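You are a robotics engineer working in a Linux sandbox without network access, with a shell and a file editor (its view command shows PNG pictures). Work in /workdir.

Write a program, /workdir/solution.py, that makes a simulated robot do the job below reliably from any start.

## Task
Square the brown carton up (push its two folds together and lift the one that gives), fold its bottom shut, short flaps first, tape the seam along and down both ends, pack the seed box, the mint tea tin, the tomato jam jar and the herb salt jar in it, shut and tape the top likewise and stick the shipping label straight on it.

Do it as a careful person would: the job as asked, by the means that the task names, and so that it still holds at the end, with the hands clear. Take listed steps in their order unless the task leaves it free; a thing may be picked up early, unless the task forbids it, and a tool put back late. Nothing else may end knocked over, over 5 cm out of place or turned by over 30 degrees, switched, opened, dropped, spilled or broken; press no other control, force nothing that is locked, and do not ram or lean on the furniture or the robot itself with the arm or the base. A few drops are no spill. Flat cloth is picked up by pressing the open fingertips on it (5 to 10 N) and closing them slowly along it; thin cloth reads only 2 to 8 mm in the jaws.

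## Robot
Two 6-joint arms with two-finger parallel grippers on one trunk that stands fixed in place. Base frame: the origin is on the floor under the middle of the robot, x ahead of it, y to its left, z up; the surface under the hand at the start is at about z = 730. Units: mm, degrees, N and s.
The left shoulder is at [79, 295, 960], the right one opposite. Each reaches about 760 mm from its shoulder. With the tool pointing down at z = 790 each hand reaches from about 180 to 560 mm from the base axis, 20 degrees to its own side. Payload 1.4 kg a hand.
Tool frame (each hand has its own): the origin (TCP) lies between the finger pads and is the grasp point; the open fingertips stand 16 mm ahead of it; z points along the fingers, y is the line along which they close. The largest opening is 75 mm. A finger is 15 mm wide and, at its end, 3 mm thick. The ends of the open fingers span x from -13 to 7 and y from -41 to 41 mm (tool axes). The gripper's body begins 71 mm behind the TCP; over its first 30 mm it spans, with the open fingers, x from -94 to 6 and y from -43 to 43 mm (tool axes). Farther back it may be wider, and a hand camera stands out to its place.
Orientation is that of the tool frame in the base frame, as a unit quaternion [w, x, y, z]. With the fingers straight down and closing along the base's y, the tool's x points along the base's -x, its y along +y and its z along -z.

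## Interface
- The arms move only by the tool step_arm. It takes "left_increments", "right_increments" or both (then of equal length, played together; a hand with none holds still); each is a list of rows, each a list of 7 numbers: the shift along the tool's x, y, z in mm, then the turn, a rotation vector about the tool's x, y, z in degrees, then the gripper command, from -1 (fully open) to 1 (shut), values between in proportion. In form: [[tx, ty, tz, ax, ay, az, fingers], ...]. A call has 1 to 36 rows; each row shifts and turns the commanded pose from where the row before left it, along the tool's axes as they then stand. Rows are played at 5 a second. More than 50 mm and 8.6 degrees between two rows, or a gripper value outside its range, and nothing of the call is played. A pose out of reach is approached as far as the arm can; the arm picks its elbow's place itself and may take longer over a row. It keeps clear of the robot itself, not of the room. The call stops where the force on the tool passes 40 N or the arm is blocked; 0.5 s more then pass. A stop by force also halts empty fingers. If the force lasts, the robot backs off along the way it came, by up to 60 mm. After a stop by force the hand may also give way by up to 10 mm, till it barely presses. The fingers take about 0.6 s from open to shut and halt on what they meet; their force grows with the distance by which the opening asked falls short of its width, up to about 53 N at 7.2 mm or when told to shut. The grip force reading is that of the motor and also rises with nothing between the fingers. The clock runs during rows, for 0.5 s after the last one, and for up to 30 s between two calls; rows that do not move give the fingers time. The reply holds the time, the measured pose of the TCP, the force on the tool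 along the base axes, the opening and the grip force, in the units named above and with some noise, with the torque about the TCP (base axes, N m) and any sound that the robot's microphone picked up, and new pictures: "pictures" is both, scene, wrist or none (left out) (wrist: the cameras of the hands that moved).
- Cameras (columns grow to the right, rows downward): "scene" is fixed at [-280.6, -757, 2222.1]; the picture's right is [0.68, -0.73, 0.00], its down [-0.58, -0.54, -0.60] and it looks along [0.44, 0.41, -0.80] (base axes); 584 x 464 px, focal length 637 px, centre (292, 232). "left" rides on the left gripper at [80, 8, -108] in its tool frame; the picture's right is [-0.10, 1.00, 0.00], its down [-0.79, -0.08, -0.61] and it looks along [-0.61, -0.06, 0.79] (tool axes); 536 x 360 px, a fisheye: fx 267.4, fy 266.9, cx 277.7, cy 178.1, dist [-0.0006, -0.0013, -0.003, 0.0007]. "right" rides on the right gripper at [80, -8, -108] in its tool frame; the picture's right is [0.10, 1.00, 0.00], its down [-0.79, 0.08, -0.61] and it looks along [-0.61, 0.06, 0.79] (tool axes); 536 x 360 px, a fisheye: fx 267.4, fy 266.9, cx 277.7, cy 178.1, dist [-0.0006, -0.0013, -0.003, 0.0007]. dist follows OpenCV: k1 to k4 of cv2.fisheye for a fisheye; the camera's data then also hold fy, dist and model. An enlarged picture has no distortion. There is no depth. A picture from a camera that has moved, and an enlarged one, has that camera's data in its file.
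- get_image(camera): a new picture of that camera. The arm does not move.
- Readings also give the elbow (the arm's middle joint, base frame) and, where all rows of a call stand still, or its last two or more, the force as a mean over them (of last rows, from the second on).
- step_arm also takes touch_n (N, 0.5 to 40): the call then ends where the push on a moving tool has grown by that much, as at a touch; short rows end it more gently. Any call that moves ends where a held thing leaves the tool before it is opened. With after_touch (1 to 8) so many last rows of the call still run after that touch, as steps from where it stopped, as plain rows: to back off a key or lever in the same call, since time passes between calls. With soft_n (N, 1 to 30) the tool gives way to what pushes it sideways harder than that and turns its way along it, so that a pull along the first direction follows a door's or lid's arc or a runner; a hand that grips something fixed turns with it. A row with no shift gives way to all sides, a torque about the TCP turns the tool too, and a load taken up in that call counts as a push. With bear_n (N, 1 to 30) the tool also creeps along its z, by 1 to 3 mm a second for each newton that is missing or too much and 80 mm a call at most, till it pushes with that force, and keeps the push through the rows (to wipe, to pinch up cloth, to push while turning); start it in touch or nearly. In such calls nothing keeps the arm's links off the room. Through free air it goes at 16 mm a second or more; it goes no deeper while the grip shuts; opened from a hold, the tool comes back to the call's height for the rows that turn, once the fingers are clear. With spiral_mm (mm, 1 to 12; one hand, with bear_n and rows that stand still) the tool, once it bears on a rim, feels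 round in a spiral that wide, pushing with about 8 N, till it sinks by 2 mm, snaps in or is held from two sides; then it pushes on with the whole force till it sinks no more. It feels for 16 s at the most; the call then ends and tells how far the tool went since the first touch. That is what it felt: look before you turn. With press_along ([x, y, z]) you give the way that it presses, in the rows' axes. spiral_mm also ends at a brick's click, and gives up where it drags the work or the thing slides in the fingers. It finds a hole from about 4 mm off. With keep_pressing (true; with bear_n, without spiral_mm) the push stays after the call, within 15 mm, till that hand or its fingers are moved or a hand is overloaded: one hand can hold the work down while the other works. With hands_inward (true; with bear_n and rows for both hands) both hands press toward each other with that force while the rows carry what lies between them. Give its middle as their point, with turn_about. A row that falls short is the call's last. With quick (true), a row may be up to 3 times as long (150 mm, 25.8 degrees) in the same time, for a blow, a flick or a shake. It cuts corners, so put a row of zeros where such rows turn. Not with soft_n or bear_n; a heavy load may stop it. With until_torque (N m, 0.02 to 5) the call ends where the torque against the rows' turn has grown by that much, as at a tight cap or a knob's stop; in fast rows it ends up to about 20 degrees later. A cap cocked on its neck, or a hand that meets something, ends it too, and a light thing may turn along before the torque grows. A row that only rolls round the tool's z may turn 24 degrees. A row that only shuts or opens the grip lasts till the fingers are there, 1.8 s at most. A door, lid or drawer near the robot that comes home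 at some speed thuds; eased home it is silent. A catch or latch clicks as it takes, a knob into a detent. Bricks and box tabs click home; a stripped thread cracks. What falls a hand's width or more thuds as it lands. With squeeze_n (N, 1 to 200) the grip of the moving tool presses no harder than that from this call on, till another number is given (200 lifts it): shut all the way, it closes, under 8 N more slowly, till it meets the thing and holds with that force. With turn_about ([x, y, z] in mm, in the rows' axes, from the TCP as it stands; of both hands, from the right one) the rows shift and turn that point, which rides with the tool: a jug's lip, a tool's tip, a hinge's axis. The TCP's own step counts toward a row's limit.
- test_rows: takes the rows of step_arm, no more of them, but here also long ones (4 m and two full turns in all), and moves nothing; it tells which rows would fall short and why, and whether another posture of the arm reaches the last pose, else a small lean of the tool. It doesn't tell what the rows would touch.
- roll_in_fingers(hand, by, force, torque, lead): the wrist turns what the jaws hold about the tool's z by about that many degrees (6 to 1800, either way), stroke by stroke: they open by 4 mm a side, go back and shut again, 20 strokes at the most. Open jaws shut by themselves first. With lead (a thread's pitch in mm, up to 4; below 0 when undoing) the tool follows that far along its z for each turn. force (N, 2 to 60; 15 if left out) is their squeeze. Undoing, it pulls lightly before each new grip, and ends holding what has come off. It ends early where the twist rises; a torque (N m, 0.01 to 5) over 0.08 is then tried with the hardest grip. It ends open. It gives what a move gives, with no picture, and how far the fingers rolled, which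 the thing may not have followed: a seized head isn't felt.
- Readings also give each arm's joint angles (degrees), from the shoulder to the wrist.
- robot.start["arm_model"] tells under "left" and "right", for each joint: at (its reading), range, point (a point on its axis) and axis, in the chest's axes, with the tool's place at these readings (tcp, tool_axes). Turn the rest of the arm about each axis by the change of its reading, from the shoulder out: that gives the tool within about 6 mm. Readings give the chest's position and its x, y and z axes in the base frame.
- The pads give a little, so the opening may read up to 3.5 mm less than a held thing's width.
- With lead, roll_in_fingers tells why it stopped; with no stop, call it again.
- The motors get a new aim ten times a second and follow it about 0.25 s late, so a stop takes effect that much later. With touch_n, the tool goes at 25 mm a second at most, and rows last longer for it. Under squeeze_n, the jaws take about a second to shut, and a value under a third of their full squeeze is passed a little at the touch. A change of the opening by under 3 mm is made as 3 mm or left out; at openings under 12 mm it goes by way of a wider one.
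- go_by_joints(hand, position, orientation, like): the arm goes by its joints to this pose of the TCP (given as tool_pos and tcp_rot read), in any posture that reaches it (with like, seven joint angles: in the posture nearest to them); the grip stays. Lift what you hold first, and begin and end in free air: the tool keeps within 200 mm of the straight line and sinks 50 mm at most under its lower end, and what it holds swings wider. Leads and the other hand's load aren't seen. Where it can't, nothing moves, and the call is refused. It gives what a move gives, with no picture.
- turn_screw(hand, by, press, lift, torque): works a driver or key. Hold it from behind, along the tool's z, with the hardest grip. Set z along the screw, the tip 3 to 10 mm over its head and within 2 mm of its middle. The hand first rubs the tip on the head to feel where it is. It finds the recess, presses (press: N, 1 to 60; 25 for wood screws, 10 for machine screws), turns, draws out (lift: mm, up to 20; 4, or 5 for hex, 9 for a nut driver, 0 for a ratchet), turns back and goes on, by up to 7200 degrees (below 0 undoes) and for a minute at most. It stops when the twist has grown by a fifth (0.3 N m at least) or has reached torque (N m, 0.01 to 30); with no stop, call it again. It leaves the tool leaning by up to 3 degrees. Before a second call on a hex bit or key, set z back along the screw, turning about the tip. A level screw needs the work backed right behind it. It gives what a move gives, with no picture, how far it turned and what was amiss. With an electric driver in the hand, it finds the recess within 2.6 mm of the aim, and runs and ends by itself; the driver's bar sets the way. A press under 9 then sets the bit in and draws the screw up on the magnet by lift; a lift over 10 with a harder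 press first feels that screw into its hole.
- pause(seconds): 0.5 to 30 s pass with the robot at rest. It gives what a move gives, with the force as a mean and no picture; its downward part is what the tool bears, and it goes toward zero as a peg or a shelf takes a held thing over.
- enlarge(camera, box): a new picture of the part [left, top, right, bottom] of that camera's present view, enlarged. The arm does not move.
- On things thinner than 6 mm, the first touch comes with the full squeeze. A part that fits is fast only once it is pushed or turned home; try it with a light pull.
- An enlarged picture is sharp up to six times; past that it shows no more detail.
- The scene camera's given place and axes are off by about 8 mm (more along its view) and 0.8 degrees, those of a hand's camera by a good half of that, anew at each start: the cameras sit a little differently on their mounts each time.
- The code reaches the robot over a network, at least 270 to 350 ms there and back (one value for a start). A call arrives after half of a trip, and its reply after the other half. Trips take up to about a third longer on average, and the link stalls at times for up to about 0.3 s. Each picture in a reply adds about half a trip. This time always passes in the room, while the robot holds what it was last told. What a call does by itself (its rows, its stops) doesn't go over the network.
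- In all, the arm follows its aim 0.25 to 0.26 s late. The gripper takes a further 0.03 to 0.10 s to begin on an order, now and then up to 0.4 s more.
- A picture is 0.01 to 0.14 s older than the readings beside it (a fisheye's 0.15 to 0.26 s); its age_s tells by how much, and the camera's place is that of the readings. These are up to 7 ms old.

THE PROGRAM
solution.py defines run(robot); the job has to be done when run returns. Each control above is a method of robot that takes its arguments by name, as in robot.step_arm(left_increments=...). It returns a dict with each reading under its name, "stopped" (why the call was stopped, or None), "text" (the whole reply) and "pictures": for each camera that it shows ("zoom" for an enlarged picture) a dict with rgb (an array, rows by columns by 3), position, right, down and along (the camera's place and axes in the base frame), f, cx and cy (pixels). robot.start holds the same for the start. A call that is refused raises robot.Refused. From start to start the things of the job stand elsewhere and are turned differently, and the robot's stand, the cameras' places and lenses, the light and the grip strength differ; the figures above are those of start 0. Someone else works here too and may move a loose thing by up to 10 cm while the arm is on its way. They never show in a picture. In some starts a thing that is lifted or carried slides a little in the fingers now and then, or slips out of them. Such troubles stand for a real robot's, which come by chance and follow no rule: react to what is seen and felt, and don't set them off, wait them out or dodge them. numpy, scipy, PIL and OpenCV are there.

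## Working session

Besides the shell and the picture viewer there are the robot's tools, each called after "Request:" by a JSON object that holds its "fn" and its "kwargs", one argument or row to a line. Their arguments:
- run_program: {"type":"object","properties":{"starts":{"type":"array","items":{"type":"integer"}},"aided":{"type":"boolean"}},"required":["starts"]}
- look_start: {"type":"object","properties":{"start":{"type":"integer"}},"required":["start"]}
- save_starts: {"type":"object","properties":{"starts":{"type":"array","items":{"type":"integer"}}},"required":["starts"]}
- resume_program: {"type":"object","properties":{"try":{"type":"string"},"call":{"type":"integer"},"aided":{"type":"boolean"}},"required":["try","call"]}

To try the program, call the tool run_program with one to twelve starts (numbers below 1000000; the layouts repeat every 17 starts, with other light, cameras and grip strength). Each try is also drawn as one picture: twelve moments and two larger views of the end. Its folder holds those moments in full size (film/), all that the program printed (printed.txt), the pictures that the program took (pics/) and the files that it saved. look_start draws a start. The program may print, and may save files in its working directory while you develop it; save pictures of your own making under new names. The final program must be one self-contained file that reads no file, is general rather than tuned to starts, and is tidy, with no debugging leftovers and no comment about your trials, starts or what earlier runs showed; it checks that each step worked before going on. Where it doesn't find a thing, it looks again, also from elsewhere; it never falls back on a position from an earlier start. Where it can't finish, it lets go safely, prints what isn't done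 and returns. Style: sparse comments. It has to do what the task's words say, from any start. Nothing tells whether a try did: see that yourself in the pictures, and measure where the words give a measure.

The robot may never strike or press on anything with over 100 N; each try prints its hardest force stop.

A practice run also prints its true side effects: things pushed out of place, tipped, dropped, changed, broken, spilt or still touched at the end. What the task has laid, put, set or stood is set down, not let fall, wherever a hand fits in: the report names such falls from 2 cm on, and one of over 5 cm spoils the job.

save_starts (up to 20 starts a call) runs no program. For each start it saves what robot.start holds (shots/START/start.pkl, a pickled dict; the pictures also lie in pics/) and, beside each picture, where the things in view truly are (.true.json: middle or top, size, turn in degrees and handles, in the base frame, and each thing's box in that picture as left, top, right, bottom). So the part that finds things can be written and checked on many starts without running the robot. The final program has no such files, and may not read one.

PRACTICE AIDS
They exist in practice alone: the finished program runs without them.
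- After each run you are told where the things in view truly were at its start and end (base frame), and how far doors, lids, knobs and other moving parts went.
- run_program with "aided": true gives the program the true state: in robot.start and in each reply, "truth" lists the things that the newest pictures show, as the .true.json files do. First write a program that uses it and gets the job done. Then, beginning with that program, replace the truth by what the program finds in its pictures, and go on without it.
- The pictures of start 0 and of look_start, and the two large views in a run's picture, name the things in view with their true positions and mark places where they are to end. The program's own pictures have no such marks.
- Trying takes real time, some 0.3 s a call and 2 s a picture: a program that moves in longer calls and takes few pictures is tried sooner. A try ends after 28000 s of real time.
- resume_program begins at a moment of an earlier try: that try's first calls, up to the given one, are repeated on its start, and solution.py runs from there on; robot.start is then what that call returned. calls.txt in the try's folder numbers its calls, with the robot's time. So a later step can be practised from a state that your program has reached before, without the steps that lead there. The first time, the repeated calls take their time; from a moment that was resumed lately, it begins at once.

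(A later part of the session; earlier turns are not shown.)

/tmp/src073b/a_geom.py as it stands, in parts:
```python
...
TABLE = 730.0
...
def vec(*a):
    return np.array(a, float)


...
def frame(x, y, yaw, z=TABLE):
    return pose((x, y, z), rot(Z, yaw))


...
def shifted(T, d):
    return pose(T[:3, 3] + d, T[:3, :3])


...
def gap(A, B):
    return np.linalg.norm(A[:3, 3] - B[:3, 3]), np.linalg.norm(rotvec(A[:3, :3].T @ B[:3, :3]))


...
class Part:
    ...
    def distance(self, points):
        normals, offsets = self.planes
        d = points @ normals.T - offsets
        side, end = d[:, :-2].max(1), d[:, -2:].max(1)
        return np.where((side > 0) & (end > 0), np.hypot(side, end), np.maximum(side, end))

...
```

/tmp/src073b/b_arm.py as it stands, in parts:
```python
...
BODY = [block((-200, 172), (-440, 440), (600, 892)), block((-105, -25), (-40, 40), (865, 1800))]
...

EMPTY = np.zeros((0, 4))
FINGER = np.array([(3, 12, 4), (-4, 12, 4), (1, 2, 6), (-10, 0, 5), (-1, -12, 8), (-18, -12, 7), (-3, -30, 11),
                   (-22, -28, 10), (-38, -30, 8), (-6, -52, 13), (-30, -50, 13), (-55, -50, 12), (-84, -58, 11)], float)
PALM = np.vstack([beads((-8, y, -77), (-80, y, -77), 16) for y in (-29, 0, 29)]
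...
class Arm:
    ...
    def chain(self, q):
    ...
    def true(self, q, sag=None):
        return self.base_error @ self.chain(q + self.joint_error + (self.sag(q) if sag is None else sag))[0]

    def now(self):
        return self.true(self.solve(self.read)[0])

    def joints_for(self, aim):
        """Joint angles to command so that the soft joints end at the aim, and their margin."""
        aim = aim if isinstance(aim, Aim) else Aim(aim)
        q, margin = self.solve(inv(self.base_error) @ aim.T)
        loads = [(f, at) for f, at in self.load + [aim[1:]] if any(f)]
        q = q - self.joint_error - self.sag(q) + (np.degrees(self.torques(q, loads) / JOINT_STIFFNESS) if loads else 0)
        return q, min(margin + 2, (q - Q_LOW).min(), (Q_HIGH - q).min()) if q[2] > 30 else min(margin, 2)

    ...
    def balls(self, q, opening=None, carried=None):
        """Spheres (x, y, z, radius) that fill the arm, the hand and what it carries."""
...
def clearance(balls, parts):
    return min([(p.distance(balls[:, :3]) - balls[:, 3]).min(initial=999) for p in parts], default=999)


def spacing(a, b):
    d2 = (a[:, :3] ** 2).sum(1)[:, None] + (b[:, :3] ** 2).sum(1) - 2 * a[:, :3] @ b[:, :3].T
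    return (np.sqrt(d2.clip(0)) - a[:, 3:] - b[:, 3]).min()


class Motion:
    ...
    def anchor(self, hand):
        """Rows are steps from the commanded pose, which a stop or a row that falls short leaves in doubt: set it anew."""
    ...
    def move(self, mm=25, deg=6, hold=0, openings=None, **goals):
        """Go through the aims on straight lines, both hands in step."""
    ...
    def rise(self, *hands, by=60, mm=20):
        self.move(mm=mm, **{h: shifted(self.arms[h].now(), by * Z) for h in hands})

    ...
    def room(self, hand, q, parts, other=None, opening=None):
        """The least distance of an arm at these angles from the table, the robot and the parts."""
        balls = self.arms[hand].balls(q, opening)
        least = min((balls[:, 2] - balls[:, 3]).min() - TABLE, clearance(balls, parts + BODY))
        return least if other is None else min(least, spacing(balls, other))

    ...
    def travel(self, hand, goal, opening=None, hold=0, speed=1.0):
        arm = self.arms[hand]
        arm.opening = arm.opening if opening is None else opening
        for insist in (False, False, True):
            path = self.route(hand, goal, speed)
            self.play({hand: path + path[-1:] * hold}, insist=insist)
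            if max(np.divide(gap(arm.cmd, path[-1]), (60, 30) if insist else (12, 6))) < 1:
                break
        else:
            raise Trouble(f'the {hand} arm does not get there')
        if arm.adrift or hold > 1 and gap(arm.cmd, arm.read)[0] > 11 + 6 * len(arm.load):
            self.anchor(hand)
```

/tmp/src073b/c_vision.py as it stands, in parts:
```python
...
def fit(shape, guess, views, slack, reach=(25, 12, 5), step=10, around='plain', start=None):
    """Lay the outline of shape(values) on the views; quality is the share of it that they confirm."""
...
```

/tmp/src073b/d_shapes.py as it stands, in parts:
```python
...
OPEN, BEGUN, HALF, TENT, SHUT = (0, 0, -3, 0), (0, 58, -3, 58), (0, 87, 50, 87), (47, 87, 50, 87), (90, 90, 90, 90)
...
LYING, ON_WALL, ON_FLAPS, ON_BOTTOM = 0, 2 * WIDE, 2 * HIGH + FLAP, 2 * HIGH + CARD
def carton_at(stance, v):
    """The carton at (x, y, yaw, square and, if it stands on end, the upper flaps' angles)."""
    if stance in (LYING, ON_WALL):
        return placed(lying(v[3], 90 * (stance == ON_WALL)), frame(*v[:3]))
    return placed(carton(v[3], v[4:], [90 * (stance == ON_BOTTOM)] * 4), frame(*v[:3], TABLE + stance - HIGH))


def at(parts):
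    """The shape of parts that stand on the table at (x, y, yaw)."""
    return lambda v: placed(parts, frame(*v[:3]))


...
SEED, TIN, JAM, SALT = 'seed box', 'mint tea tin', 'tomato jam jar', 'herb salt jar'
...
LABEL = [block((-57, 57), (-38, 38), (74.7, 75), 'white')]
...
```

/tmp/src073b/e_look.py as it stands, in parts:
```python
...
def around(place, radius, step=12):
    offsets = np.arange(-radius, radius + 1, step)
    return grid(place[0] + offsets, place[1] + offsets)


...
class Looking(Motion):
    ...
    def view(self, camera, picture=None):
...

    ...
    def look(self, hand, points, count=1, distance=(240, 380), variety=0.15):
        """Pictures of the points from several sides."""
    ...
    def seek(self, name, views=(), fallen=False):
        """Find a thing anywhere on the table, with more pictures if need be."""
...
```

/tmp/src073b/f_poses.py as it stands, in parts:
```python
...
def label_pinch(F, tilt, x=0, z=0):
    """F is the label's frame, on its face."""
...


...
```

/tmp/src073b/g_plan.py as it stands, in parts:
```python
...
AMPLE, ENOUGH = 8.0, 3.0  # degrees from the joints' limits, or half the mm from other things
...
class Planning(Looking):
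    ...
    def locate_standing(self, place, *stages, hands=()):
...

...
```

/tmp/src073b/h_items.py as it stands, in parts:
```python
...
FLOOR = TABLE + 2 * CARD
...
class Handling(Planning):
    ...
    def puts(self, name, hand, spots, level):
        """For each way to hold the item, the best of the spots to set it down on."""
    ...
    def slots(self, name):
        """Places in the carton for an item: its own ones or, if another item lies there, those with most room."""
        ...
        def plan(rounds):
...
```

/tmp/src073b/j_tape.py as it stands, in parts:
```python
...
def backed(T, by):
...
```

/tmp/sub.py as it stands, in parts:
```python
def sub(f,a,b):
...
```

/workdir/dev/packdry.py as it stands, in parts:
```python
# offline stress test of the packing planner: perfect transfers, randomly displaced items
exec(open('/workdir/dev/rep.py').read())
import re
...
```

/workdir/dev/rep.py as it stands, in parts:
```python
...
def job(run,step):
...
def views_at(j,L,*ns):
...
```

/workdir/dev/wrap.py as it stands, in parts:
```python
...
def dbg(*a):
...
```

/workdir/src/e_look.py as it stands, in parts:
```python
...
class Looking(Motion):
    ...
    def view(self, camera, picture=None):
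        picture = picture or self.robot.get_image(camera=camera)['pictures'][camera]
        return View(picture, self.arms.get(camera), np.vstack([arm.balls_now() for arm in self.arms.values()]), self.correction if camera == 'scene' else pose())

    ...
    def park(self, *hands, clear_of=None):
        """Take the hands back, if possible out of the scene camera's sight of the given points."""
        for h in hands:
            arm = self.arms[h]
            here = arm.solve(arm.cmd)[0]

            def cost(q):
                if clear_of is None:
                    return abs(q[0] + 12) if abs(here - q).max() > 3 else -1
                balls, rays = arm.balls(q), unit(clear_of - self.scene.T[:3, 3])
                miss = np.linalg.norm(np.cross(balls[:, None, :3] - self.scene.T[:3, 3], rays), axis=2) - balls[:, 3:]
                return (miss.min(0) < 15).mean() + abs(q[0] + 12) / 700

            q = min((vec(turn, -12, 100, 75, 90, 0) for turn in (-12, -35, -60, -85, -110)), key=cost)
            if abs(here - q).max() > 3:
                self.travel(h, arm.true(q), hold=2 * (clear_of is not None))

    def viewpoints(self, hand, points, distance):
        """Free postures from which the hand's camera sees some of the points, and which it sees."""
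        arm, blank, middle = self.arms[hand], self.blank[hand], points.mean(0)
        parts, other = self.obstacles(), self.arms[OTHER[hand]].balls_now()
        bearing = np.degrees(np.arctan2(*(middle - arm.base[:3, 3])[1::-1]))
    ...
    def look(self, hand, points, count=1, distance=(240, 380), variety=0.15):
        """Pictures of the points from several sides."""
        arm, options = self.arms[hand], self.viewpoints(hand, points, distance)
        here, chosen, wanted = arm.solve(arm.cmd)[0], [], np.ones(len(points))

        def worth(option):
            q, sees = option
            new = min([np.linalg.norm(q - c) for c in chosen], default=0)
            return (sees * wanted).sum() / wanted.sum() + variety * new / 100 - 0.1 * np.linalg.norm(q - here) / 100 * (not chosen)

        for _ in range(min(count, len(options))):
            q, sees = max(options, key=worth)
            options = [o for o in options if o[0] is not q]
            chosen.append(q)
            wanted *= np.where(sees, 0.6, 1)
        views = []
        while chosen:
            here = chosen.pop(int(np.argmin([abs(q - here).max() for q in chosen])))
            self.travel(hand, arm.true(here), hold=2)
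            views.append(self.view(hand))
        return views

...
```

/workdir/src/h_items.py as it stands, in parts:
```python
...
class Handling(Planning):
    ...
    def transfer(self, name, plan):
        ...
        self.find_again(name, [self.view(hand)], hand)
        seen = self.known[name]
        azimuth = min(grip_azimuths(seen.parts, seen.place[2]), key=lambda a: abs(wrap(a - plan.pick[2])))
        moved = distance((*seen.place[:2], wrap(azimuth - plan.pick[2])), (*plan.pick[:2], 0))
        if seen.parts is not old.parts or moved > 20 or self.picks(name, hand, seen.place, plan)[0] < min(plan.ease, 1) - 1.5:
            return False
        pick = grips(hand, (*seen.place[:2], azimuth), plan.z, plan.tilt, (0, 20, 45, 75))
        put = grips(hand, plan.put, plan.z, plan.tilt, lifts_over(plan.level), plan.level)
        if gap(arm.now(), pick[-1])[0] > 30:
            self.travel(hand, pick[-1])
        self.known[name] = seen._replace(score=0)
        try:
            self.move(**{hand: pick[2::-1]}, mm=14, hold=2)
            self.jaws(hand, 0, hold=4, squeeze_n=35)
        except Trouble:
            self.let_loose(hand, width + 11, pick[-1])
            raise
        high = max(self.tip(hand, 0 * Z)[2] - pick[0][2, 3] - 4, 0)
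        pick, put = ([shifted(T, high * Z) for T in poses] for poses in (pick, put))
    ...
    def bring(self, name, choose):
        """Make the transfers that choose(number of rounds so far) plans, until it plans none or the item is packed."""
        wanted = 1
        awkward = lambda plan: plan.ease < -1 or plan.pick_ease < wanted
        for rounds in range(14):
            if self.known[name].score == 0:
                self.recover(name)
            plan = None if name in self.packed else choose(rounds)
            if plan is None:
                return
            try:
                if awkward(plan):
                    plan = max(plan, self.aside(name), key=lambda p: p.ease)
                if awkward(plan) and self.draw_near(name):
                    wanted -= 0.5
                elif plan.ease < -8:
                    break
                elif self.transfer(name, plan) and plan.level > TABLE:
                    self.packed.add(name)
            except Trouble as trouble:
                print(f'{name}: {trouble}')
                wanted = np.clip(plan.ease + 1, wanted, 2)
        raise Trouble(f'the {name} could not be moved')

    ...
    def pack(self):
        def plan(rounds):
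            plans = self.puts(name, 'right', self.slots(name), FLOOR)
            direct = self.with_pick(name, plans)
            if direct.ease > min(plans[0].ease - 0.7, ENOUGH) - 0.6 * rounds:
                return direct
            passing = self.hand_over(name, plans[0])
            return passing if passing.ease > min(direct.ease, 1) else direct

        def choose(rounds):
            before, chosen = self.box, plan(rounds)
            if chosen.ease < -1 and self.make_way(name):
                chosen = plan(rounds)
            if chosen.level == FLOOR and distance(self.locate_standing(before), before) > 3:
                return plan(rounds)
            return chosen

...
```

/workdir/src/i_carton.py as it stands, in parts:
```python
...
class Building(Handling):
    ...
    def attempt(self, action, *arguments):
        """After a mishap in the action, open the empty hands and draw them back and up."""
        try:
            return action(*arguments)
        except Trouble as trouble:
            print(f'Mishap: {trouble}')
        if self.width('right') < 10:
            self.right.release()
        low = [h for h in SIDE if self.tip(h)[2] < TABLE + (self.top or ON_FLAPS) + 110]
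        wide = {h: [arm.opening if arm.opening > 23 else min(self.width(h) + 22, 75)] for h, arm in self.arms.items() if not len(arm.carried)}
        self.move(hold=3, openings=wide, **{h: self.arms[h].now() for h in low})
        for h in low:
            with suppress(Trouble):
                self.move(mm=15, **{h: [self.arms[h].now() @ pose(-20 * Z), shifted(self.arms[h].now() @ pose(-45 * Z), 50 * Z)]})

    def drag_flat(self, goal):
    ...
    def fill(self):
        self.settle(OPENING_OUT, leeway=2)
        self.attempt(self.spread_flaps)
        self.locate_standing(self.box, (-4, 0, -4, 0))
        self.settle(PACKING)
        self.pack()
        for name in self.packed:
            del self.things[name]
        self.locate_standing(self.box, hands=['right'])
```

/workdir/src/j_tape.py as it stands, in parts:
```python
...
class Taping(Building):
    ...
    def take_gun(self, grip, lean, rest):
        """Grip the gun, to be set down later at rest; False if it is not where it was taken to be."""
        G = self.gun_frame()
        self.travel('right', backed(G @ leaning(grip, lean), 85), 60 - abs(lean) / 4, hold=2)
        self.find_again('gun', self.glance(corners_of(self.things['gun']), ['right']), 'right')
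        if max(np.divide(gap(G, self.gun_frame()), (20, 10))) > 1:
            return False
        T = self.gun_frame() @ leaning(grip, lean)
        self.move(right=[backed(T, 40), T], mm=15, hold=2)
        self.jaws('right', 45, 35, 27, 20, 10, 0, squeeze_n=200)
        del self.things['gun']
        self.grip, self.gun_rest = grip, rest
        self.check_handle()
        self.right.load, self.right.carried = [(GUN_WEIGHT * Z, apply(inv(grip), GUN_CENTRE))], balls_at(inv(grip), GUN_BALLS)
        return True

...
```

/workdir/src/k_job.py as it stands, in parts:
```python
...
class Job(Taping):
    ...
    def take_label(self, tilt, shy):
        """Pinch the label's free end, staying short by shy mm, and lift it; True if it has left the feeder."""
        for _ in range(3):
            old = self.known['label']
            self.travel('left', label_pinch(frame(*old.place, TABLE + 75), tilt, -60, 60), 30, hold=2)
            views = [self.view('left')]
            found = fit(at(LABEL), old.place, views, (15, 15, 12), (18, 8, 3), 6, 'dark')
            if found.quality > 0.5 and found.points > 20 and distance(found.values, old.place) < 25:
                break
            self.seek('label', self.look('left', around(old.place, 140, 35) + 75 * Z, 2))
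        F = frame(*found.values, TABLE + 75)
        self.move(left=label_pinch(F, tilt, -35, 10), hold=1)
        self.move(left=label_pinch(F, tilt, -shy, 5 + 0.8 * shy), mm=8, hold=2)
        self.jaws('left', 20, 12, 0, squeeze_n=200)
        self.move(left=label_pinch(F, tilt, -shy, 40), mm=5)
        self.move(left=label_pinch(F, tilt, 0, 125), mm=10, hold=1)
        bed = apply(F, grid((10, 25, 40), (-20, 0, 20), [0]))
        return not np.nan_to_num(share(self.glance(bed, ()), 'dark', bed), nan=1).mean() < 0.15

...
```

```bash
cd /workdir && sed -n 175,260p src/j_tape.py; sed -n 1,81p src/g_plan.py
```

```text
        tilt, way = self.option(BRIDGING, C), self.option(PINNING, C)
        roller = lambda y, z, slope, along=0, down=0: roller_at(C, y, z, slope, (along, -down), self.grip)
        reached = lambda: apply(inv(C), self.tip('right', apply(inv(self.grip), ROLLER)))[1:] - (0, CARD)
        self.travel('left', bridge(C, 75, tilt), 75)
        self.move(left=[bridge(C, 45, tilt), bridge(C, 22, tilt, 3)], mm=8)
        self.move(left=[bridge(C, 10, tilt, 10), bridge(C, 0, tilt, 21)], mm=6, hold=2, openings={'left': (70, 64, 58, 52, 46, 40)})
        self.move(right=roller(-150, -58, 120), mm=15, deg=4, hold=1)
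        self.move(right=[roller(-130.5, -58, 120), roller(-130.5, -58, 120, 6.5)], mm=5, hold=2)
        self.tape_sounds()
        self.move(right=[roller(-130.5, -30, 118, 6.5), roller(-130.5, -10, 114, 6.5)], mm=7, deg=4, hold=2)
        wall, right_end = reached()[0], self.tape_sounds()[-1:] == ['rip']
        # The soft wrist springs forward as the roller clears the edge, so it is set down again where it left the card.
        for z in range(-3, 22, 4):
            self.move(right=roller(-130.5, z, 110, 6), mm=5, hold=1)
            if reached()[0] > wall + 12:
                break
        landing = max(reached()[0] - 13, -113)
        self.move(right=[roller(landing, 13, 106), roller(landing, 12, 106, 0, 9)], mm=8, deg=4, hold=2)
        self.move(right=[roller(y, 12, 85, 0, 9) for y in (-60, -30)], mm=7, deg=3, hold=2)
        self.move(left=[bridge(C, 0, tilt), bridge(C, 45, tilt)], mm=12)
        self.move(left=corner_pin(C, 40, way), openings={'left': [0]})
        self.move(left=[corner_pin(C, 8, way), corner_pin(C, -2, way)], mm=8, hold=2)
        self.move(left=corner_pin(C, self.tip('left')[2] - C[2, 3] - CARD - 2, way, 15), mm=8, hold=1)
        self.move(right=[roller(35, 12, 70, 0, 9), roller(90, 11, 42, 0, 8)], mm=10, deg=4, hold=2)
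        lag, level = reached() - (90, 0)
        for y in range(110, 160, 6):
            self.move(right=roller(y - lag, min(level, 12) + 3, 39, 0, 6), mm=6, hold=2)
            if reached()[1] < level - 5:
                break
        self.move(right=[roller(max(reached()[0], 132), -11, 39, 0, 2), roller(130, -11, 39, -7, 1)], mm=7, hold=2)
        seam = self.tape_sounds()
        for force in (7, 10):
            self.move(right=[roller(130, -11, 39, -force, 1), roller(130, -58, 39, -force, 1)], mm=5, hold=2)
            left_end = self.tape_sounds()
            if left_end:
                break
        for slope in (54, 60, 66):
            self.move(right=roller(130, -58, slope, -6, 1), mm=5, deg=4, hold=2)
            if 'snap' in self.tape_sounds():
                break
        self.move(right=[roller(162, -50, slope), roller(162, 40, 75)], mm=15, deg=4)
        self.move(right=roller(-190, 45, 110), left=[corner_pin(C, 30, way), corner_pin(C, 70, way)])
        return right_end, len(seam) >= 7 and 'snap' not in seam, left_end[:1] == ['rip']

    def tape(self):
        covered = np.zeros(3, bool)
        for _ in range(4):
            self.settle(TAPING)
            self.park('left')
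            self.with_gun(self.fetch_gun)
            covered |= self.attempt(self.lay_tape) or False
            self.park('left')
            self.with_gun(self.ready_gun)
            shut = self.locate_standing(self.box, SHUT, TENT, hands=['right'])[[4, 6]].min() > 75
            if shut and covered.all():
                return
        if not (shut or covered.all()):
            raise Trouble('the tape does not hold')
        print('The tape may have a gap.')


# ---------------------------------------------------------------- where to work

AMPLE, ENOUGH = 8.0, 3.0  # degrees from the joints' limits, or half the mm from other things


def footprint(task, place):
    spots = grid(np.linspace(*task.xs, 9), np.linspace(*task.ys, 13), [15])
    return np.c_[apply(frame(*place), spots), np.zeros(len(spots))]


def distance(a, b):
    return np.linalg.norm((np.subtract(a[:3], b[:3])) * (1, 1, 2))


class Planning(Looking):
    top = LYING

    def filled_by(self, reach, C, option):
        arm = self.arms[reach.hand]
        return np.vstack([arm.balls(arm.joints_for(aim)[0], reach.opening, reach.carried) for aim in reach.aims(C, option)])

    def ease(self, reach, C, parts=(), floor=-np.inf):
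        """How well a hand reaches its aims, with the best of the options, and that option."""
        arm, best = self.arms[reach.hand], (floor, None)
        other = self.filled_by(reach.beside, C, 0) if reach.beside else None
        for option in reach.options:
            least = AMPLE
            for aim in reach.aims(C, option):
                q, margin = arm.joints_for(aim)
                least = min(least, margin)
                if least > best[0]:
                    balls = arm.balls(q, reach.opening, reach.carried)
                    least = min(least, clearance(balls, [*parts, *BODY]) / 2, spacing(balls, other) / 2 if reach.beside else least)
                if least <= best[0]:
                    break
            best = max(best, (least, option), key=lambda b: b[0])
            if least == AMPLE:
                break
        return best if best[1] is not None else (-np.inf, None)

    def option(self, reach, C):
        return self.ease(reach, C, self.obstacles('carton'))[1]

    def suited(self, task, top, place, parts, floor=-np.inf):
        ground = footprint(task, place)
        least = min(AMPLE, clearance(ground, parts) / 2, ENOUGH + (ground[:, 0].min() + task.overhang - self.edge) / 2,
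                    clearance(task.free, [block(task.xs, task.ys, (0, top), T=frame(*place))]) / 2 - 3)
        for reach in task.reaches:
            if least > floor:
                least = min(least, self.ease(reach, frame(*place, TABLE + top), parts, floor)[0])
        return least

    def place_for(self, task, top, here, parts, enough=ENOUGH):
        """The present place if it suits the task enough, else the nearest that suits it well."""
        if self.suited(task, top, here[:3], parts, enough - 1) >= enough:
            return vec(*here[:3])
        best = -np.inf, None
        for place in sorted(grid(range(305, 541, 15), range(-270, 1, 15), task.yaws), key=lambda p: distance(p, here)):
            cost = distance(place, here) / 45
            if AMPLE - cost > best[0]:
                best = max(best, (self.suited(task, top, place, parts, best[0] + cost) - cost, place), key=lambda b: b[0])
        return best[1]

    def sweep(self, task, top, place, parts):
        """Spheres that fill what the carton and the arms take up in a task."""
        C = frame(*place, TABLE + top)
        return np.vstack([footprint(task, place)] + [self.filled_by(r, C, self.ease(r, C, parts)[1]) for r in task.reaches])

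    def fixtures(self, task):
        return self.obstacles('carton', *ITEMS, *['gun'] * (task is TAPING))

    def work_room(self):
        """Plan where the carton is to be in each step, as if the items were not there."""
        here, balls = self.known['carton'].place, []
        for task, top in ((SQUARING, LYING), (STANDING_UP, ON_FLAPS), (TAPING, ON_FLAPS), (TURNING_OVER, ON_FLAPS), (OPENING_OUT, ON_BOTTOM), (PACKING, ON_BOTTOM), (FOLDING, ON_BOTTOM), (TAPING, ON_BOTTOM)):
            place = self.place_for(task, top, here, self.fixtures(task), ENOUGH if task is SQUARING else np.inf)
            balls += [self.sweep(task, top, place, self.fixtures(task)), footprint(task, (here + place) / 2)]
            here = planar(frame(*place) @ SQUARED) if task is SQUARING else place
        balls = np.vstack(balls)
        return balls[balls[:, 2] - balls[:, 3] < TABLE + 110]
```

```bash
cd /workdir && cat > /tmp/e1.py <<'E'
exec(open('/tmp/sub.py').read())
sub('b',"""EMPTY = np.zeros((0, 4))
""","""EMPTY = np.zeros((0, 4))
UPPER_ARM, HAND = slice(6), slice(32, None)  # among an arm's spheres
""")
sub('b',"""        least = min((balls[:, 2] - balls[:, 3]).min() - TABLE, clearance(balls, parts + BODY))
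""","""        least = min((balls[:, 2] - balls[:, 3]).min() - TABLE, clearance(balls, parts + BODY), spacing(balls[UPPER_ARM], balls[HAND]))
""")
sub('b',"""            self.anchor(hand)


""","""            self.anchor(hand)

    def come_back(self, hand, goal):
        \"\"\"Travel to the aim if the hand has left it, as it does for a look from elsewhere.\"\"\"
        arm = self.arms[hand]
        if max(np.divide(gap(arm.cmd, arm.chain(arm.joints_for(goal)[0])[0]), (30, 25))) > 1:
            self.travel(hand, goal, hold=1)


""")
sub('e',"""            if abs(here - q).max() > 3:
                self.travel(h, arm.true(q), hold=2 * (clear_of is not None))
""","""            if abs(here - q).max() > 3:
                try:
                    self.travel(h, arm.true(q), hold=2 * (clear_of is not None))
                except Trouble:
                    self.rise(h, by=50)
                    self.travel(h, arm.true(q), hold=2)
""")
sub('e',"""            self.travel(hand, arm.true(here), hold=2)
            views.append""","""            with suppress(Trouble):
                self.travel(hand, arm.true(here), hold=2)
            views.append""")
sub('h',"""        if gap(arm.now(), pick[-1])[0] > 30:
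            self.travel(hand, pick[-1])
""","""        self.come_back(hand, pick[-1])
""")
sub('j',"""        self.move(right=[backed(T, 40), T], mm=15, hold=2)
""","""        self.come_back('right', backed(T, 85))
        self.move(right=[backed(T, 40), T], mm=15, hold=2)
""")
sub('k',"""            old = self.known['label']
            self.travel('left', label_pinch(frame(*old.place, TABLE + 75), tilt, -60, 60), 30, hold=2)
            views = [self.view('left')]
            found = fit(at(LABEL), old.place, views, (15, 15, 12), (18, 8, 3), 6, 'dark')
            if found.quality > 0.5 and found.points > 20 and distance(found.values, old.place) < 25:
                break
            self.seek('label', self.look('left', around(old.place, 140, 35) + 75 * Z, 2))
        F = frame(*found.values, TABLE + 75)
""","""            old = self.known['label'].place
            self.travel('left', label_pinch(frame(*old, TABLE + 75), tilt, -60, 60), 30, hold=2)
            found = fit(at(LABEL), old, [self.view('left')], (15, 15, 12), (18, 8, 3), 6, 'dark')
            if found.quality > 0.5 and found.points > 20 and distance(found.values, old) < 25:
                F = frame(*found.values, TABLE + 75)
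                break
            F = shifted(self.seek('label', self.look('left', around(old, 140, 35) + 75 * Z, 2)), 75 * Z)
        self.come_back('left', label_pinch(F, tilt, -60, 60))
""")
sub('h',"""        awkward = lambda plan: plan.ease < -1 or plan.pick_ease < wanted
""","""        awkward = lambda plan: plan.pick is None or plan.pick_ease < wanted - max(rounds - 5, 0) / 3
""")
sub('h',"""            if direct.ease > min(plans[0].ease - 0.7, ENOUGH) - 0.6 * rounds:
""","""            if direct.ease > min(plans[0].ease - 0.7, ENOUGH) - 0.6 * rounds and direct.pick_ease > 1 - max(rounds - 5, 0) / 3:
""")
sub('h',"distance(self.locate_standing(before), before) > 3","distance(self.locate_standing(before, SPREAD), before) > 3")
sub('i',"self.locate_standing(self.box, (-4, 0, -4, 0))","self.locate_standing(self.box, SPREAD)")
E
python3 /tmp/e1.py; grep -n "TENT" src/d_shapes.py src/f_poses.py src/a_geom.py | head; grep -n "^def frame" -A4 src/a_geom.py; grep -n "def room" -A3 src/b_arm.py;  for b in $(ls runs | sed 's/_.*//' | sort -u | tail -14); do n=$(ls -d runs/${b}_* | wc -l); echo "$b n=$n $(cat runs/${b}_*/printed.txt | grep -h '^t[0-9]* real' | head -4 | tr '\n' ';')"; done
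```

```text
src/d_shapes.py:5:OPEN, BEGUN, HALF, TENT, SHUT = (0, 0, -3, 0), (0, 58, -3, 58), (0, 87, 50, 87), (47, 87, 50, 87), (90, 90, 90, 90)
77:def frame(x, y, yaw, z=TABLE):
78-    return pose((x, y, z), rot(Z, yaw))
79-
80-
81-def planar(T):
240:    def room(self, hand, q, parts, other=None, opening=None):
241-        """The least distance of an arm at these angles from the table, the robot and the parts."""
242-        balls = self.arms[hand].balls(q, opening)
243-        least = min((balls[:, 2] - balls[:, 3]).min() - TABLE, clearance(balls, parts + BODY), spacing(balls[UPPER_ARM], balls[HAND]))
060 n=6 
061 n=3 t506 real 963;t418 real 822;t370 real 706;
062 n=3 t649 real 1541;t514 real 1141;t696 real 1695;
063 n=3 t973 real 2805;t905 real 2404;t837 real 2275;
064 n=3 t868 real 2564;t346 real 877;t1208 real 3325;
065 n=1 
066 n=1 t1988 real 2357;
067 n=12 t1595 real 3994 cpu 219;t1641 real 3942 cpu 219;t1671 real 4029 cpu 228;t1699 real 4037 cpu 204;
068 n=12 t522 real 1421 cpu 84;t1069 real 2441 cpu 351;t872 real 2137 cpu 316;t532 real 1481 cpu 99;
069 n=12 t1512 real 4174 cpu 155;t1230 real 3178 cpu 163;t1576 real 4391 cpu 138;t1724 real 4537 cpu 297;
070 n=2 t260 real 691 cpu 59;t236 real 647 cpu 55;
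071 n=12 t1650 real 3481 cpu 183;t1152 real 2407 cpu 161;t1621 real 3363 cpu 151;t1648 real 3512 cpu 171;
072 n=12 t1554 real 3025 cpu 359;t1566 real 3412 cpu 143;t1576 real 3624 cpu 170;t1755 real 4078 cpu 208;
073 n=12 t1470 real 3433 cpu 160;t1569 real 3840 cpu 173;t1615 real 3853 cpu 217;t1508 real 3550 cpu 166;
```

```bash
cd /workdir && python3 dev/sheet2.py 073 51 54 60 29 32 && cp /tmp/v.png /tmp/v1.png && python3 dev/sheet2.py 073 90 79 76 98 && cp /tmp/v.png /tmp/v2.png; for s in 51 54 60 29 32 90 79 76 98; do echo "== $s"; grep -h "^TAPE" runs/073_start$s/dbg.txt | cut -c1-120;  grep -h "^TRANSFER" runs/073_start$s/dbg.txt | awk '{printf "%s/%s/%s/%s/%s ", substr($2,1,1),substr($3,1,4),substr($(NF-4),1,1),$(NF-3),$(NF-2)} END {print ""}'; grep -h "^BOX" runs/073_start$s/dbg.txt | awk -F'[(,)]' '{if ($7<15 && $7>-15 && $9<15 && $9>-15 && $6!="") printf "%s/%s ",$6,$8} END {print ""}'; done
```

```text
== 51
TAPE (True, True, True)
TAPE (True, True, True)
T/toma/l/ease5.5/0 T/seed/l/ease5.3/-26 T/seed/r/ease3.7/0 T/mint/l/ease5.5/0 T/mint/r/ease2.7/45 F/toma/l/ease5.5/0 T/toma/l/ease5.5/0 T/toma/r/ease1.8/-26 T/herb/l/ease5.5/0 T/herb/r/ease4.1/0 
1/-4 -1/-4 3/1 -1/-1 -1/-1 -1/-1 -1/-1 -1/-1 -0/-1 -1/-1 
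== 54
TAPE (True, True, True)
TAPE (True, True, True)
T/seed/l/ease5.5/0 T/seed/r/ease3.3/0 T/mint/l/ease4.5/-18 T/mint/r/ease3.6/-26 T/toma/r/ease2.4/-26 T/herb/l/ease5.5/0 T/herb/r/ease2.7/-10 
-0/-3 1/2 -2/-0 -1/0 -3/0 -1/0 -1/0 -1/0 3/-1 5/-1 
== 60
TAPE (True, True, True)
TAPE (True, True, True)
T/toma/l/ease5.5/0 T/seed/l/ease5.5/10 T/seed/l/ease5.5/10 T/seed/r/ease3.7/0 T/mint/r/ease2.7/53 T/toma/l/ease5.5/0 T/toma/r/ease1.8/-10 T/herb/l/ease5.4/22 T/herb/r/ease3.7/-10 
-4/-2 -1/0 1/0 -2/-1 -2/-1 -2/-1 -2/-1 -3/-1 -2/-1 -1/-0 -3/-1 
== 29
TAPE (True, True, True)
TAPE (True, True, True)
T/mint/l/ease5.4/22 T/seed/l/ease5.5/10 T/seed/r/ease3.7/0 T/mint/r/ease2.7/45 T/toma/r/ease1.7/-10 T/herb/l/ease5.5/0 T/herb/r/ease2.8/0 
-0/-3 -2/-2 3/1 0/-1 0/-1 1/-1 1/-1 1/-1 -2/-0 0/-1 
== 32
TAPE (True, True, True)
TAPE (True, True, True)
T/seed/l/ease5.5/0 T/seed/l/ease5.5/10 T/seed/r/ease3.6/0 T/mint/r/ease2.7/45 T/toma/r/ease1.3/-18 T/herb/l/ease5.5/0 T/herb/r/ease3.9/0 
2/-5 3/1 0/-1 -1/-1 -0/-1 -0/-1 -1/-1 -0/-1 0/-1 0/-1 
== 90
TAPE (True, True, True)
TAPE (True, True, True)
T/toma/l/ease5.5/0 T/seed/l/ease3.4/22 T/seed/r/ease3.5/0 T/mint/r/ease2.7/53 T/toma/l/ease5.5/0 T/toma/r/ease2.5/-10 T/herb/l/ease2.7/53 T/herb/r/ease2.6/0 
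1/-4 -1/-7 3/0 2/0 0/-1 0/-1 0/-1 0/-1 0/-1 0/-1 0/-1 0/-1 
== 79
TAPE (True, True, True)
TAPE (True, True, True)
T/toma/l/ease5.5/0 T/seed/l/ease4.0/22 T/seed/r/ease4.1/0 T/mint/l/ease5.5/0 T/mint/r/ease3.4/-10 T/toma/r/ease1.5/-26 T/herb/l/ease5.4/22 T/herb/r/ease2.7/0 
3/-2 3/4 3/-0 0/-2 0/-2 0/-2 0/-2 0/-2 0/-2 0/-2 0/-2 
== 76
TAPE (True, True, True)
TAPE (True, True, True)
T/seed/l/ease2.7/45 T/toma/l/ease5.5/0 T/seed/l/ease5.4/22 T/seed/r/ease3.4/0 T/mint/r/ease2.7/45 T/toma/l/ease5.5/0 T/toma/r/ease2.3/-10 T/herb/l/ease5.5/0 T/herb/r/ease2.7/0 
2/-4 3/-4 2/-0 0/-2 1/-2 1/-2 1/-2 1/-2 1/-2 1/-1 1/-1 
== 98
TAPE (True, True, True)
TAPE (True, True, True)
T/mint/l/ease5.5/0 T/toma/l/ease4.1/-18 F/mint/l/ease5.5/0 T/mint/l/ease5.5/10 T/seed/l/ease0.7/-10 T/seed/r/ease4.5/0 F/mint/l/ease5.5/0 T/mint/l/ease5.5/0 T/mint/r/ease4.2/-26 T/toma/l/ease5.5/0 T/toma/r/ease1.7/-26 T/herb/l/ease5.5/0 T/herb/r/ease3.0/-10 
-0/-4 3/2 -2/-2 -1/-3 -2/-3 -1/-4 -1/-4 -1/-4 -1/-4 -0/-2 -1/-0 
```

```bash
cd /workdir && python3 - <<'E'
exec(open('/tmp/sub.py').read())
sub('d',"""OPEN, BEGUN, HALF, TENT, SHUT = (0, 0, -3, 0), (0, 58, -3, 58), (0, 87, 50, 87), (47, 87, 50, 87), (90, 90, 90, 90)
""","""OPEN, SPREAD, BEGUN = (0, 0, -3, 0), (-3, 0, -3, 0), (0, 58, -3, 58)
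HALF, TENT, SHUT = (0, 87, 50, 87), (47, 87, 50, 87), (90, 90, 90, 90)
""")
E
sed -n 1,8p src/d_shapes.py; cat dev/dryrun.py; cat dev/build.sh; (sh dev/dr.sh 2 6 > /tmp/drA.txt 2>&1 &)
```

```text
# ---------------------------------------------------------------- the things

CARD, FLAP = 3.5, 80.0
WIDE, LONG, HIGH = 80.0, 115.0, 50.5  # half of the carton's inner sizes
OPEN, SPREAD, BEGUN = (0, 0, -3, 0), (-3, 0, -3, 0), (0, 58, -3, 58)
HALF, TENT, SHUT = (0, 87, 50, 87), (47, 87, 50, 87), (90, 90, 90, 90)


# kinematic dry run of the whole job on layouts: python3 dev/dryrun.py 0 1 2
__name__='x'
exec(open('/workdir/dev/pl1.py').read())
import traceback,collections
I=lambda v:'('+','.join('%.0f'%x for x in v)+')' if v is not None else '-'
def where(): return next(f'{f.name}:{f.lineno}' for f in traceback.extract_stack()[::-1] if f.filename=='<string>' and f.name not in ('play','move','both','jaws','<lambda>','approach','travel','rise','<dictcomp>'))
def dry(s,verbose=False):
    global fit,examine,share
    j=setup(s); bad={}; clock=[0]; marks=[]
    fit=lambda shape,g,*a,**k: Fit(np.array(g,float),0.9,100,np.zeros(len(g)))
    examine=lambda parts,place,*a: Seen(parts,place,1)
    share=lambda v,c,p: np.ones(len(p))
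    j.view=lambda *a: None; j.glance=lambda *a: []; j.check_grip=lambda *a: None; j.rest=lambda s: None
    j.force=lambda h: vec(0,40,0); j.tape_sounds=lambda: ['rip']*9
    j.survey=lambda: None
    def flag(k,v):
        k=(where(),k); bad[k]=min(bad.get(k,99),v)
    def play(paths,openings=None,**o):
        n=max(map(len,paths.values())); clock[0]+=n/5+0.85
        for i in range(n):
            B={}
            for h,arm in j.arms.items():
                if h in paths:
                    T=paths[h][min(i,len(paths[h])-1)]
                    if openings and h in openings: arm.opening=openings[h][min(i,len(openings[h])-1)]
                    mm,deg=gap(arm.cmd,T)
                    if mm>49 or deg>8.5: flag(h[0]+'jump',-max(mm,deg))
                    arm.cmd=T
                q,m=arm.solve(arm.cmd); B[h]=arm.balls(q)
                if h in paths:
                    if m<0: flag(h[0]+'reach',m)
                    if i%2 and i<n-1: continue
                    c=clearance(B[h],BODY)
                    if c<0: flag(h[0]+'body',c)
                    for name,parts in j.things.items():
                        if name=='carton':
                            nb=len(B[h])-len(arm.carried)-len(PALM)-2*len(FINGER)
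                            c=clearance(np.vstack([B[h][:nb],B[h][nb+2*len(FINGER):nb+2*len(FINGER)+len(PALM)]]),parts[::3])
                        else: c=clearance(B[h],parts)
                        if c<0: flag(h[0]+name[:4],c)
                    c=(B[h][:,2]-B[h][:,3]).min()-TABLE
                    if c<-12: flag(h[0]+'table',c)
            if len(B)==2 and not(i%2 and i<n-1):
                c=spacing(*B.values())
                if c<0: flag('arms',c)
        for h in paths: j.arms[h].read=j.arms[h].chain(j.arms[h].last_stop)[0] if j.arms[h].last_stop.any() else j.arms[h].cmd
    j.play=play
    for name in ('settle','transfer','slide_flat','shift_gun','draw_near','true_up'):
        def w(*a,f=getattr(j,name),name=name,**k):
            t=clock[0]; r=f(*a,**k)
            if clock[0]>t: marks.append(name[:5]+(I(j.box[:3]) if name=='settle' else a[1].hand[0]+a[0][:2] if name=='transfer' else ''))
            return r
        setattr(j,name,w)
    t=time.time()
    try:
        for k,(what,step) in enumerate(j.steps()):
            step(); marks.append(f'|{k}')
            if k==2: j.box[3]=87
    except Exception: print(traceback.format_exc()[-500:])
    print(s,'clock %.0f cpu %.0f'%(clock[0],time.time()-t),*marks)
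    print('   ',*[f'{w}/{k}{v:.0f}' for (w,k),v in bad.items()],flush=True)
for s in map(int,sys.argv[1:]): dry(s)
# build.sh [extra.py]: development build; 'final' builds the clean program
cd /workdir
if [ "$1" = final ]; then cat src/*.py > solution.py; else cat src/*.py dev/wrap.py $1 > solution.py; fi
python3 -m pyflakes solution.py 2>/dev/null | grep -v "redefinition\|imported but" ; python3 -c "import ast;ast.parse(open('solution.py').read())"
```

View /tmp/v1.png

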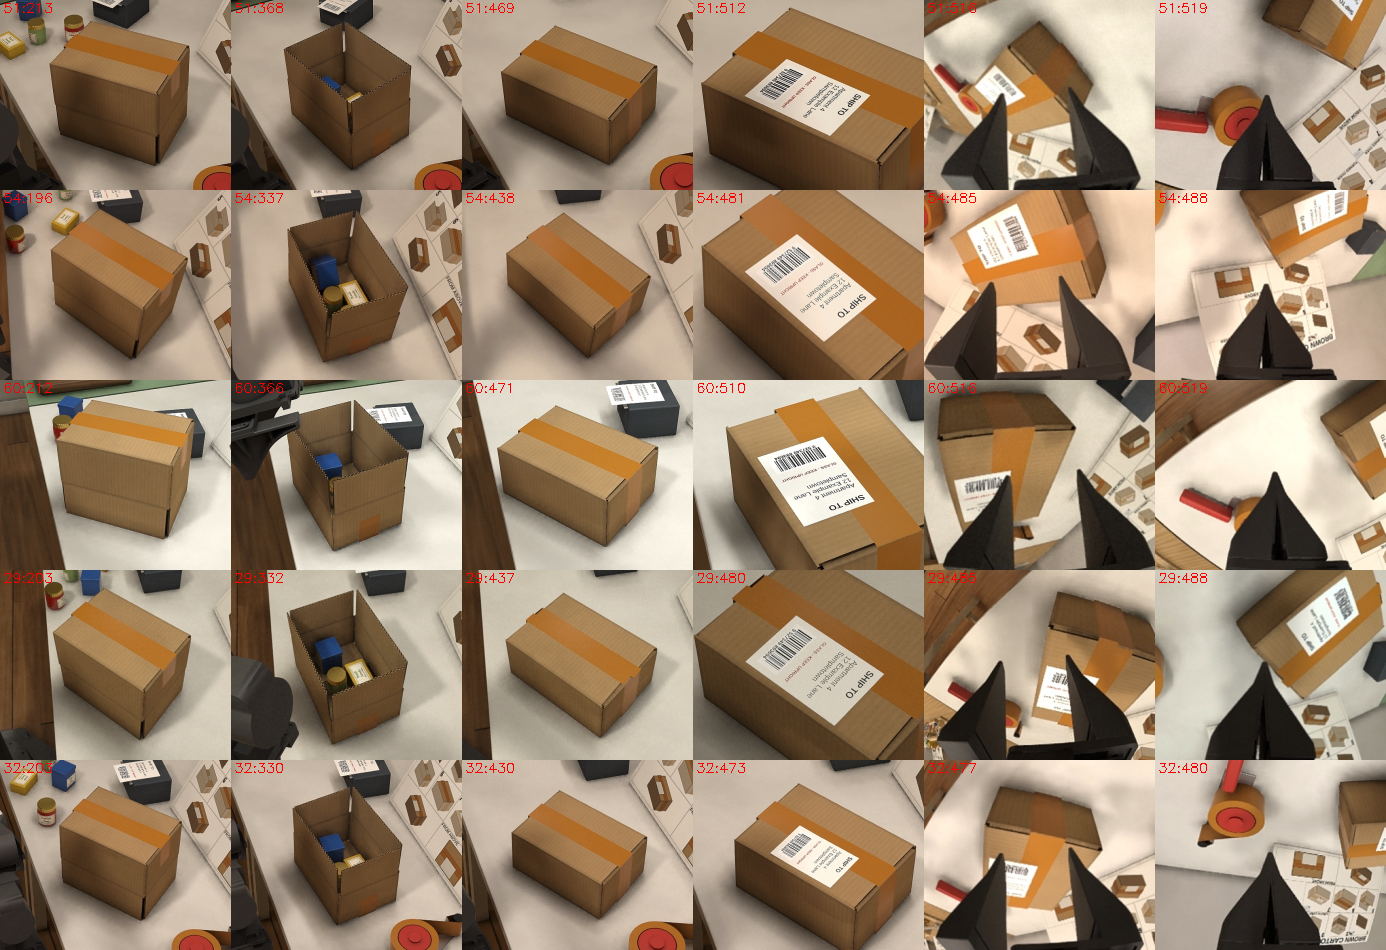

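View /tmp/v2.png

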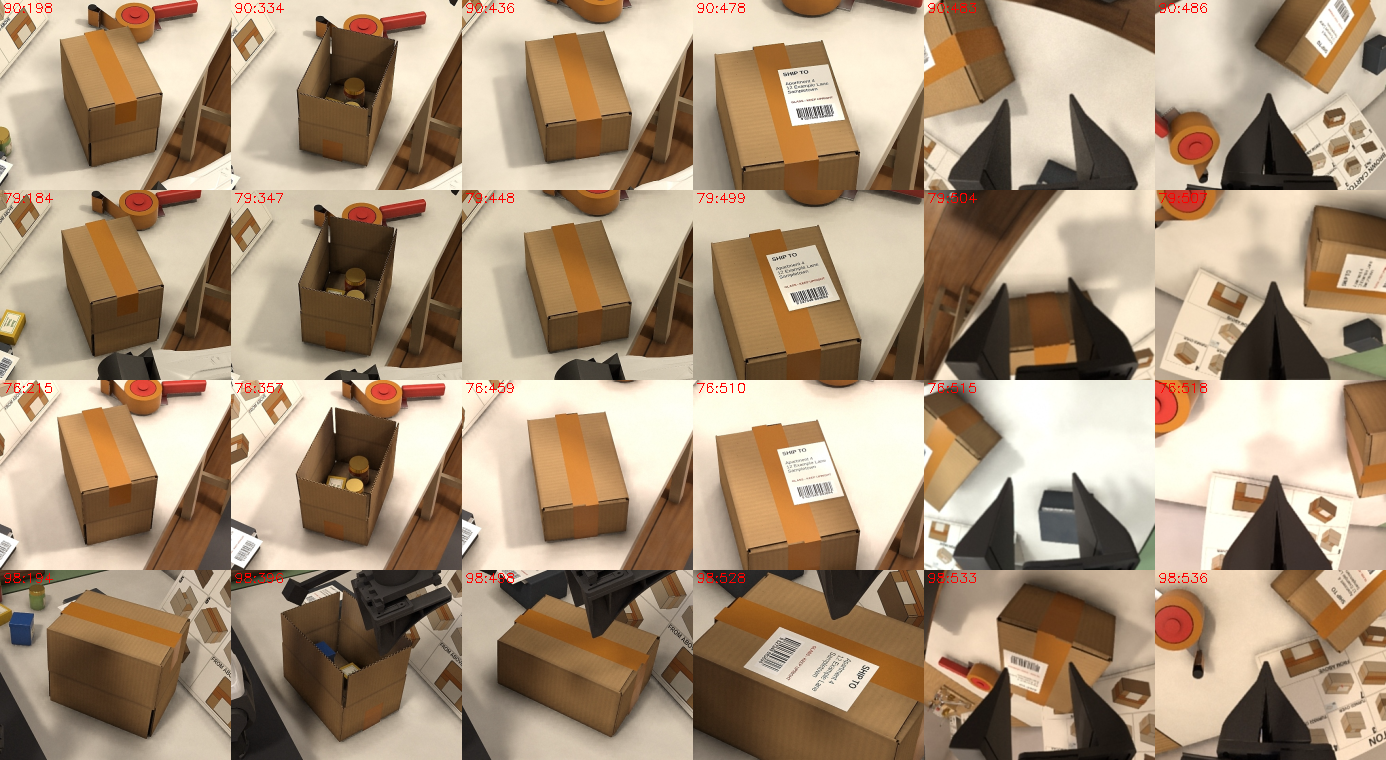

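```bash
cd /workdir && cat > /tmp/q.py <<'E'
import re,glob,collections
F=collections.defaultdict(list); Q=[]; N=[]; A=collections.Counter()
for f in sorted(glob.glob('runs/07[23]_*/dbg.txt')):
    run=f.split('/')[1][1:].replace('_start',':'); step=None; fits=[]; anch=0
    for l in open(f):
        if l.startswith('====='): step=l.split()[1]
        m=re.match(r'\s+(\d+) t\d+ (\w+):(\d+)',l)
        if m:
            for h,x in re.findall(r'([LR])\([^)]*\) f\(([^)]*)\)',l):
                v=sum(float(a)**2 for a in x.split(','))**.5
                F[m[2]].append((round(v),run,m[1]))
            if anch: A[(m[2],)]+=1; anch=0
        if l.startswith('ANCHOR'): anch=1
        m=re.match(r'\s+fit .* q([\d.]+) n(\d+) .*\] (\d+)',l)
        if m: fits.append((float(m[1])*int(m[2]),float(m[1]),int(m[3])))
        if l.startswith('BOX') and fits:
            nv=fits[-1][2]; b=max(x for x in fits if x[2]==nv); Q.append((b[1],nv,run,step)); fits=[]
        m=re.match(r'NOTE (.*) \(.*\) ([\d.]+) \(',l)
        if m and float(m[2])<0.43: N.append((float(m[2]),m[1][:4],run,step))
for k,v in F.items():
    v.sort(reverse=True)
    if v[0][0]>12: print(k,len(v),v[:5])
print(sorted(Q)[:14]); print(sorted(N)[:20]); print(A)
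E
python3 /tmp/q.py; cat /tmp/drA.txt
```

```text
travel 3422 [(16, '72:23', '314'), (11, '72:23', '555'), (8, '73:79', '440'), (8, '73:74', '285'), (8, '73:60', '464')]
set_down 396 [(31, '73:98', '282'), (31, '72:25', '305'), (30, '72:44', '68'), (29, '72:44', '64'), (20, '72:25', '256')]
let_loose 393 [(32, '73:98', '283'), (4, '73:87', '365'), (4, '72:81', '53'), (3, '73:90', '331'), (3, '73:90', '295')]
drag_flat 200 [(39, '72:44', '375'), (37, '72:44', '351'), (37, '72:44', '339'), (37, '72:44', '283'), (36, '72:44', '297')]
open_up 502 [(34, '73:51', '73'), (34, '73:32', '75'), (33, '73:87', '71'), (33, '73:87', '71'), (33, '72:38', '80')]
hold_sides 516 [(16, '72:38', '388'), (13, '72:38', '254'), (12, '73:87', '228'), (12, '73:87', '228'), (12, '73:79', '402')]
carry 436 [(14, '72:48', '471'), (12, '73:60', '375'), (12, '72:38', '389'), (11, '73:90', '224'), (11, '73:60', '479')]
attempt 136 [(19, '72:23', '316'), (15, '72:23', '315'), (12, '72:44', '73'), (6, '72:44', '315'), (6, '72:44', '301')]
fold_long 840 [(15, '72:48', '135'), (14, '72:73', '398'), (14, '72:73', '395'), (13, '73:51', '136'), (12, '72:73', '396')]
take_gun 168 [(29, '73:74', '364'), (29, '73:74', '299'), (28, '73:74', '243'), (27, '73:74', '365'), (27, '73:74', '332')]
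lay_gun 385 [(24, '72:38', '215'), (23, '72:38', '214'), (9, '73:74', '351'), (9, '73:74', '321'), (9, '72:38', '489')]
lay_tape 920 [(26, '72:41', '460'), (25, '72:81', '248'), (21, '73:98', '165'), (21, '73:51', '185'), (21, '72:48', '184')]
lay_label 228 [(13, '72:48', '489'), (12, '72:28', '503'), (9, '73:51', '498'), (9, '72:41', '533'), (9, '72:38', '506')]
[(0.6, 8, '72:81', '3'), (0.62, 7, '73:60', '2'), (0.66, 7, '72:23', '2'), (0.68, 7, '72:23', '3'), (0.69, 3, '72:23', '3'), (0.69, 3, '72:23', '3'), (0.69, 5, '72:23', '3'), (0.7, 3, '72:35', '3'), (0.7, 4, '72:23', '3'), (0.71, 5, '72:81', '3'), (0.72, 4, '72:81', '6'), (0.73, 2, '72:23', '3'), (0.73, 3, '72:23', '3'), (0.73, 3, '72:84', '3')]
[(0.42, 'gun', '73:74', '4'), (0.42, 'toma', '72:25', '6'), (0.42, 'toma', '73:51', '6')]
Counter({('travel',): 86, ('attempt',): 23, ('drag_flat',): 15, ('take_gun',): 7, ('hold_sides',): 6, ('open_up',): 5, ('carry',): 3, ('transfer',): 3, ('set_down',): 2, ('rise',): 2, ('fold_long',): 1, ('take_label',): 1})
```

```bash
cd /workdir && cat > /tmp/q2.py <<'E'
exec(open('/workdir/dev/rep.py').read())
np.set_printoptions(precision=1,suppress=True,linewidth=200)
j,L=job('073_start87',6)
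ns=[n for n in range(366,373) if L[n-1][0] in('enlarge','get_image')]
print([(n,L[n-1][0],L[n-1][1].get('camera')) for n in ns])
V=views_at(j,L,*ns[:3])
for pr in (SPREAD,(20,0,-1,2)):
    v=np.r_[468,-165,10,90,pr]
    f=fit(partial(carton_at,ON_BOTTOM),v,V,(20,20,8,6,6,3,6,3)); print(f.values,f.quality,f.points,f.doubt)
j.top=ON_BOTTOM
for a in (3,7,14,20,28):
    j.box=vec(468,-165,10,90,a,0,-1,1); j.things['carton']=carton_at(ON_BOTTOM,j.box)
    print(a,[round(j.puts(n,'right',j.slots(n),FLOOR)[0].ease,1) for n in (SALT,JAM)])
E
python3 /tmp/q2.py 2>&1 | grep -v "^    fit"
```

```text
[(368, 'enlarge', 'scene'), (369, 'get_image', 'left'), (370, 'get_image', 'right'), (372, 'get_image', 'left')]
[ 468.5 -164.6    9.4   90.4   -0.5    0.3   -1.     1.4] 0.8850174216027874 254 [0.5 0.9 0.3 0.8 2.1 1.6 0.7 1.5]
[ 468.5 -164.6    9.5   90.3   21.3    0.3   -1.     1.5] 0.8783269961977186 231 [0.6 0.9 0.3 0.8 5.5 1.6 0.7 1.5]
3 [np.float64(3.8), np.float64(1.7)]
7 [np.float64(1.7), np.float64(1.1)]
14 [np.float64(-2.8), np.float64(1.1)]
20 [np.float64(-5.0), np.float64(0.7)]
28 [np.float64(-6.9), np.float64(-2.1)]
```

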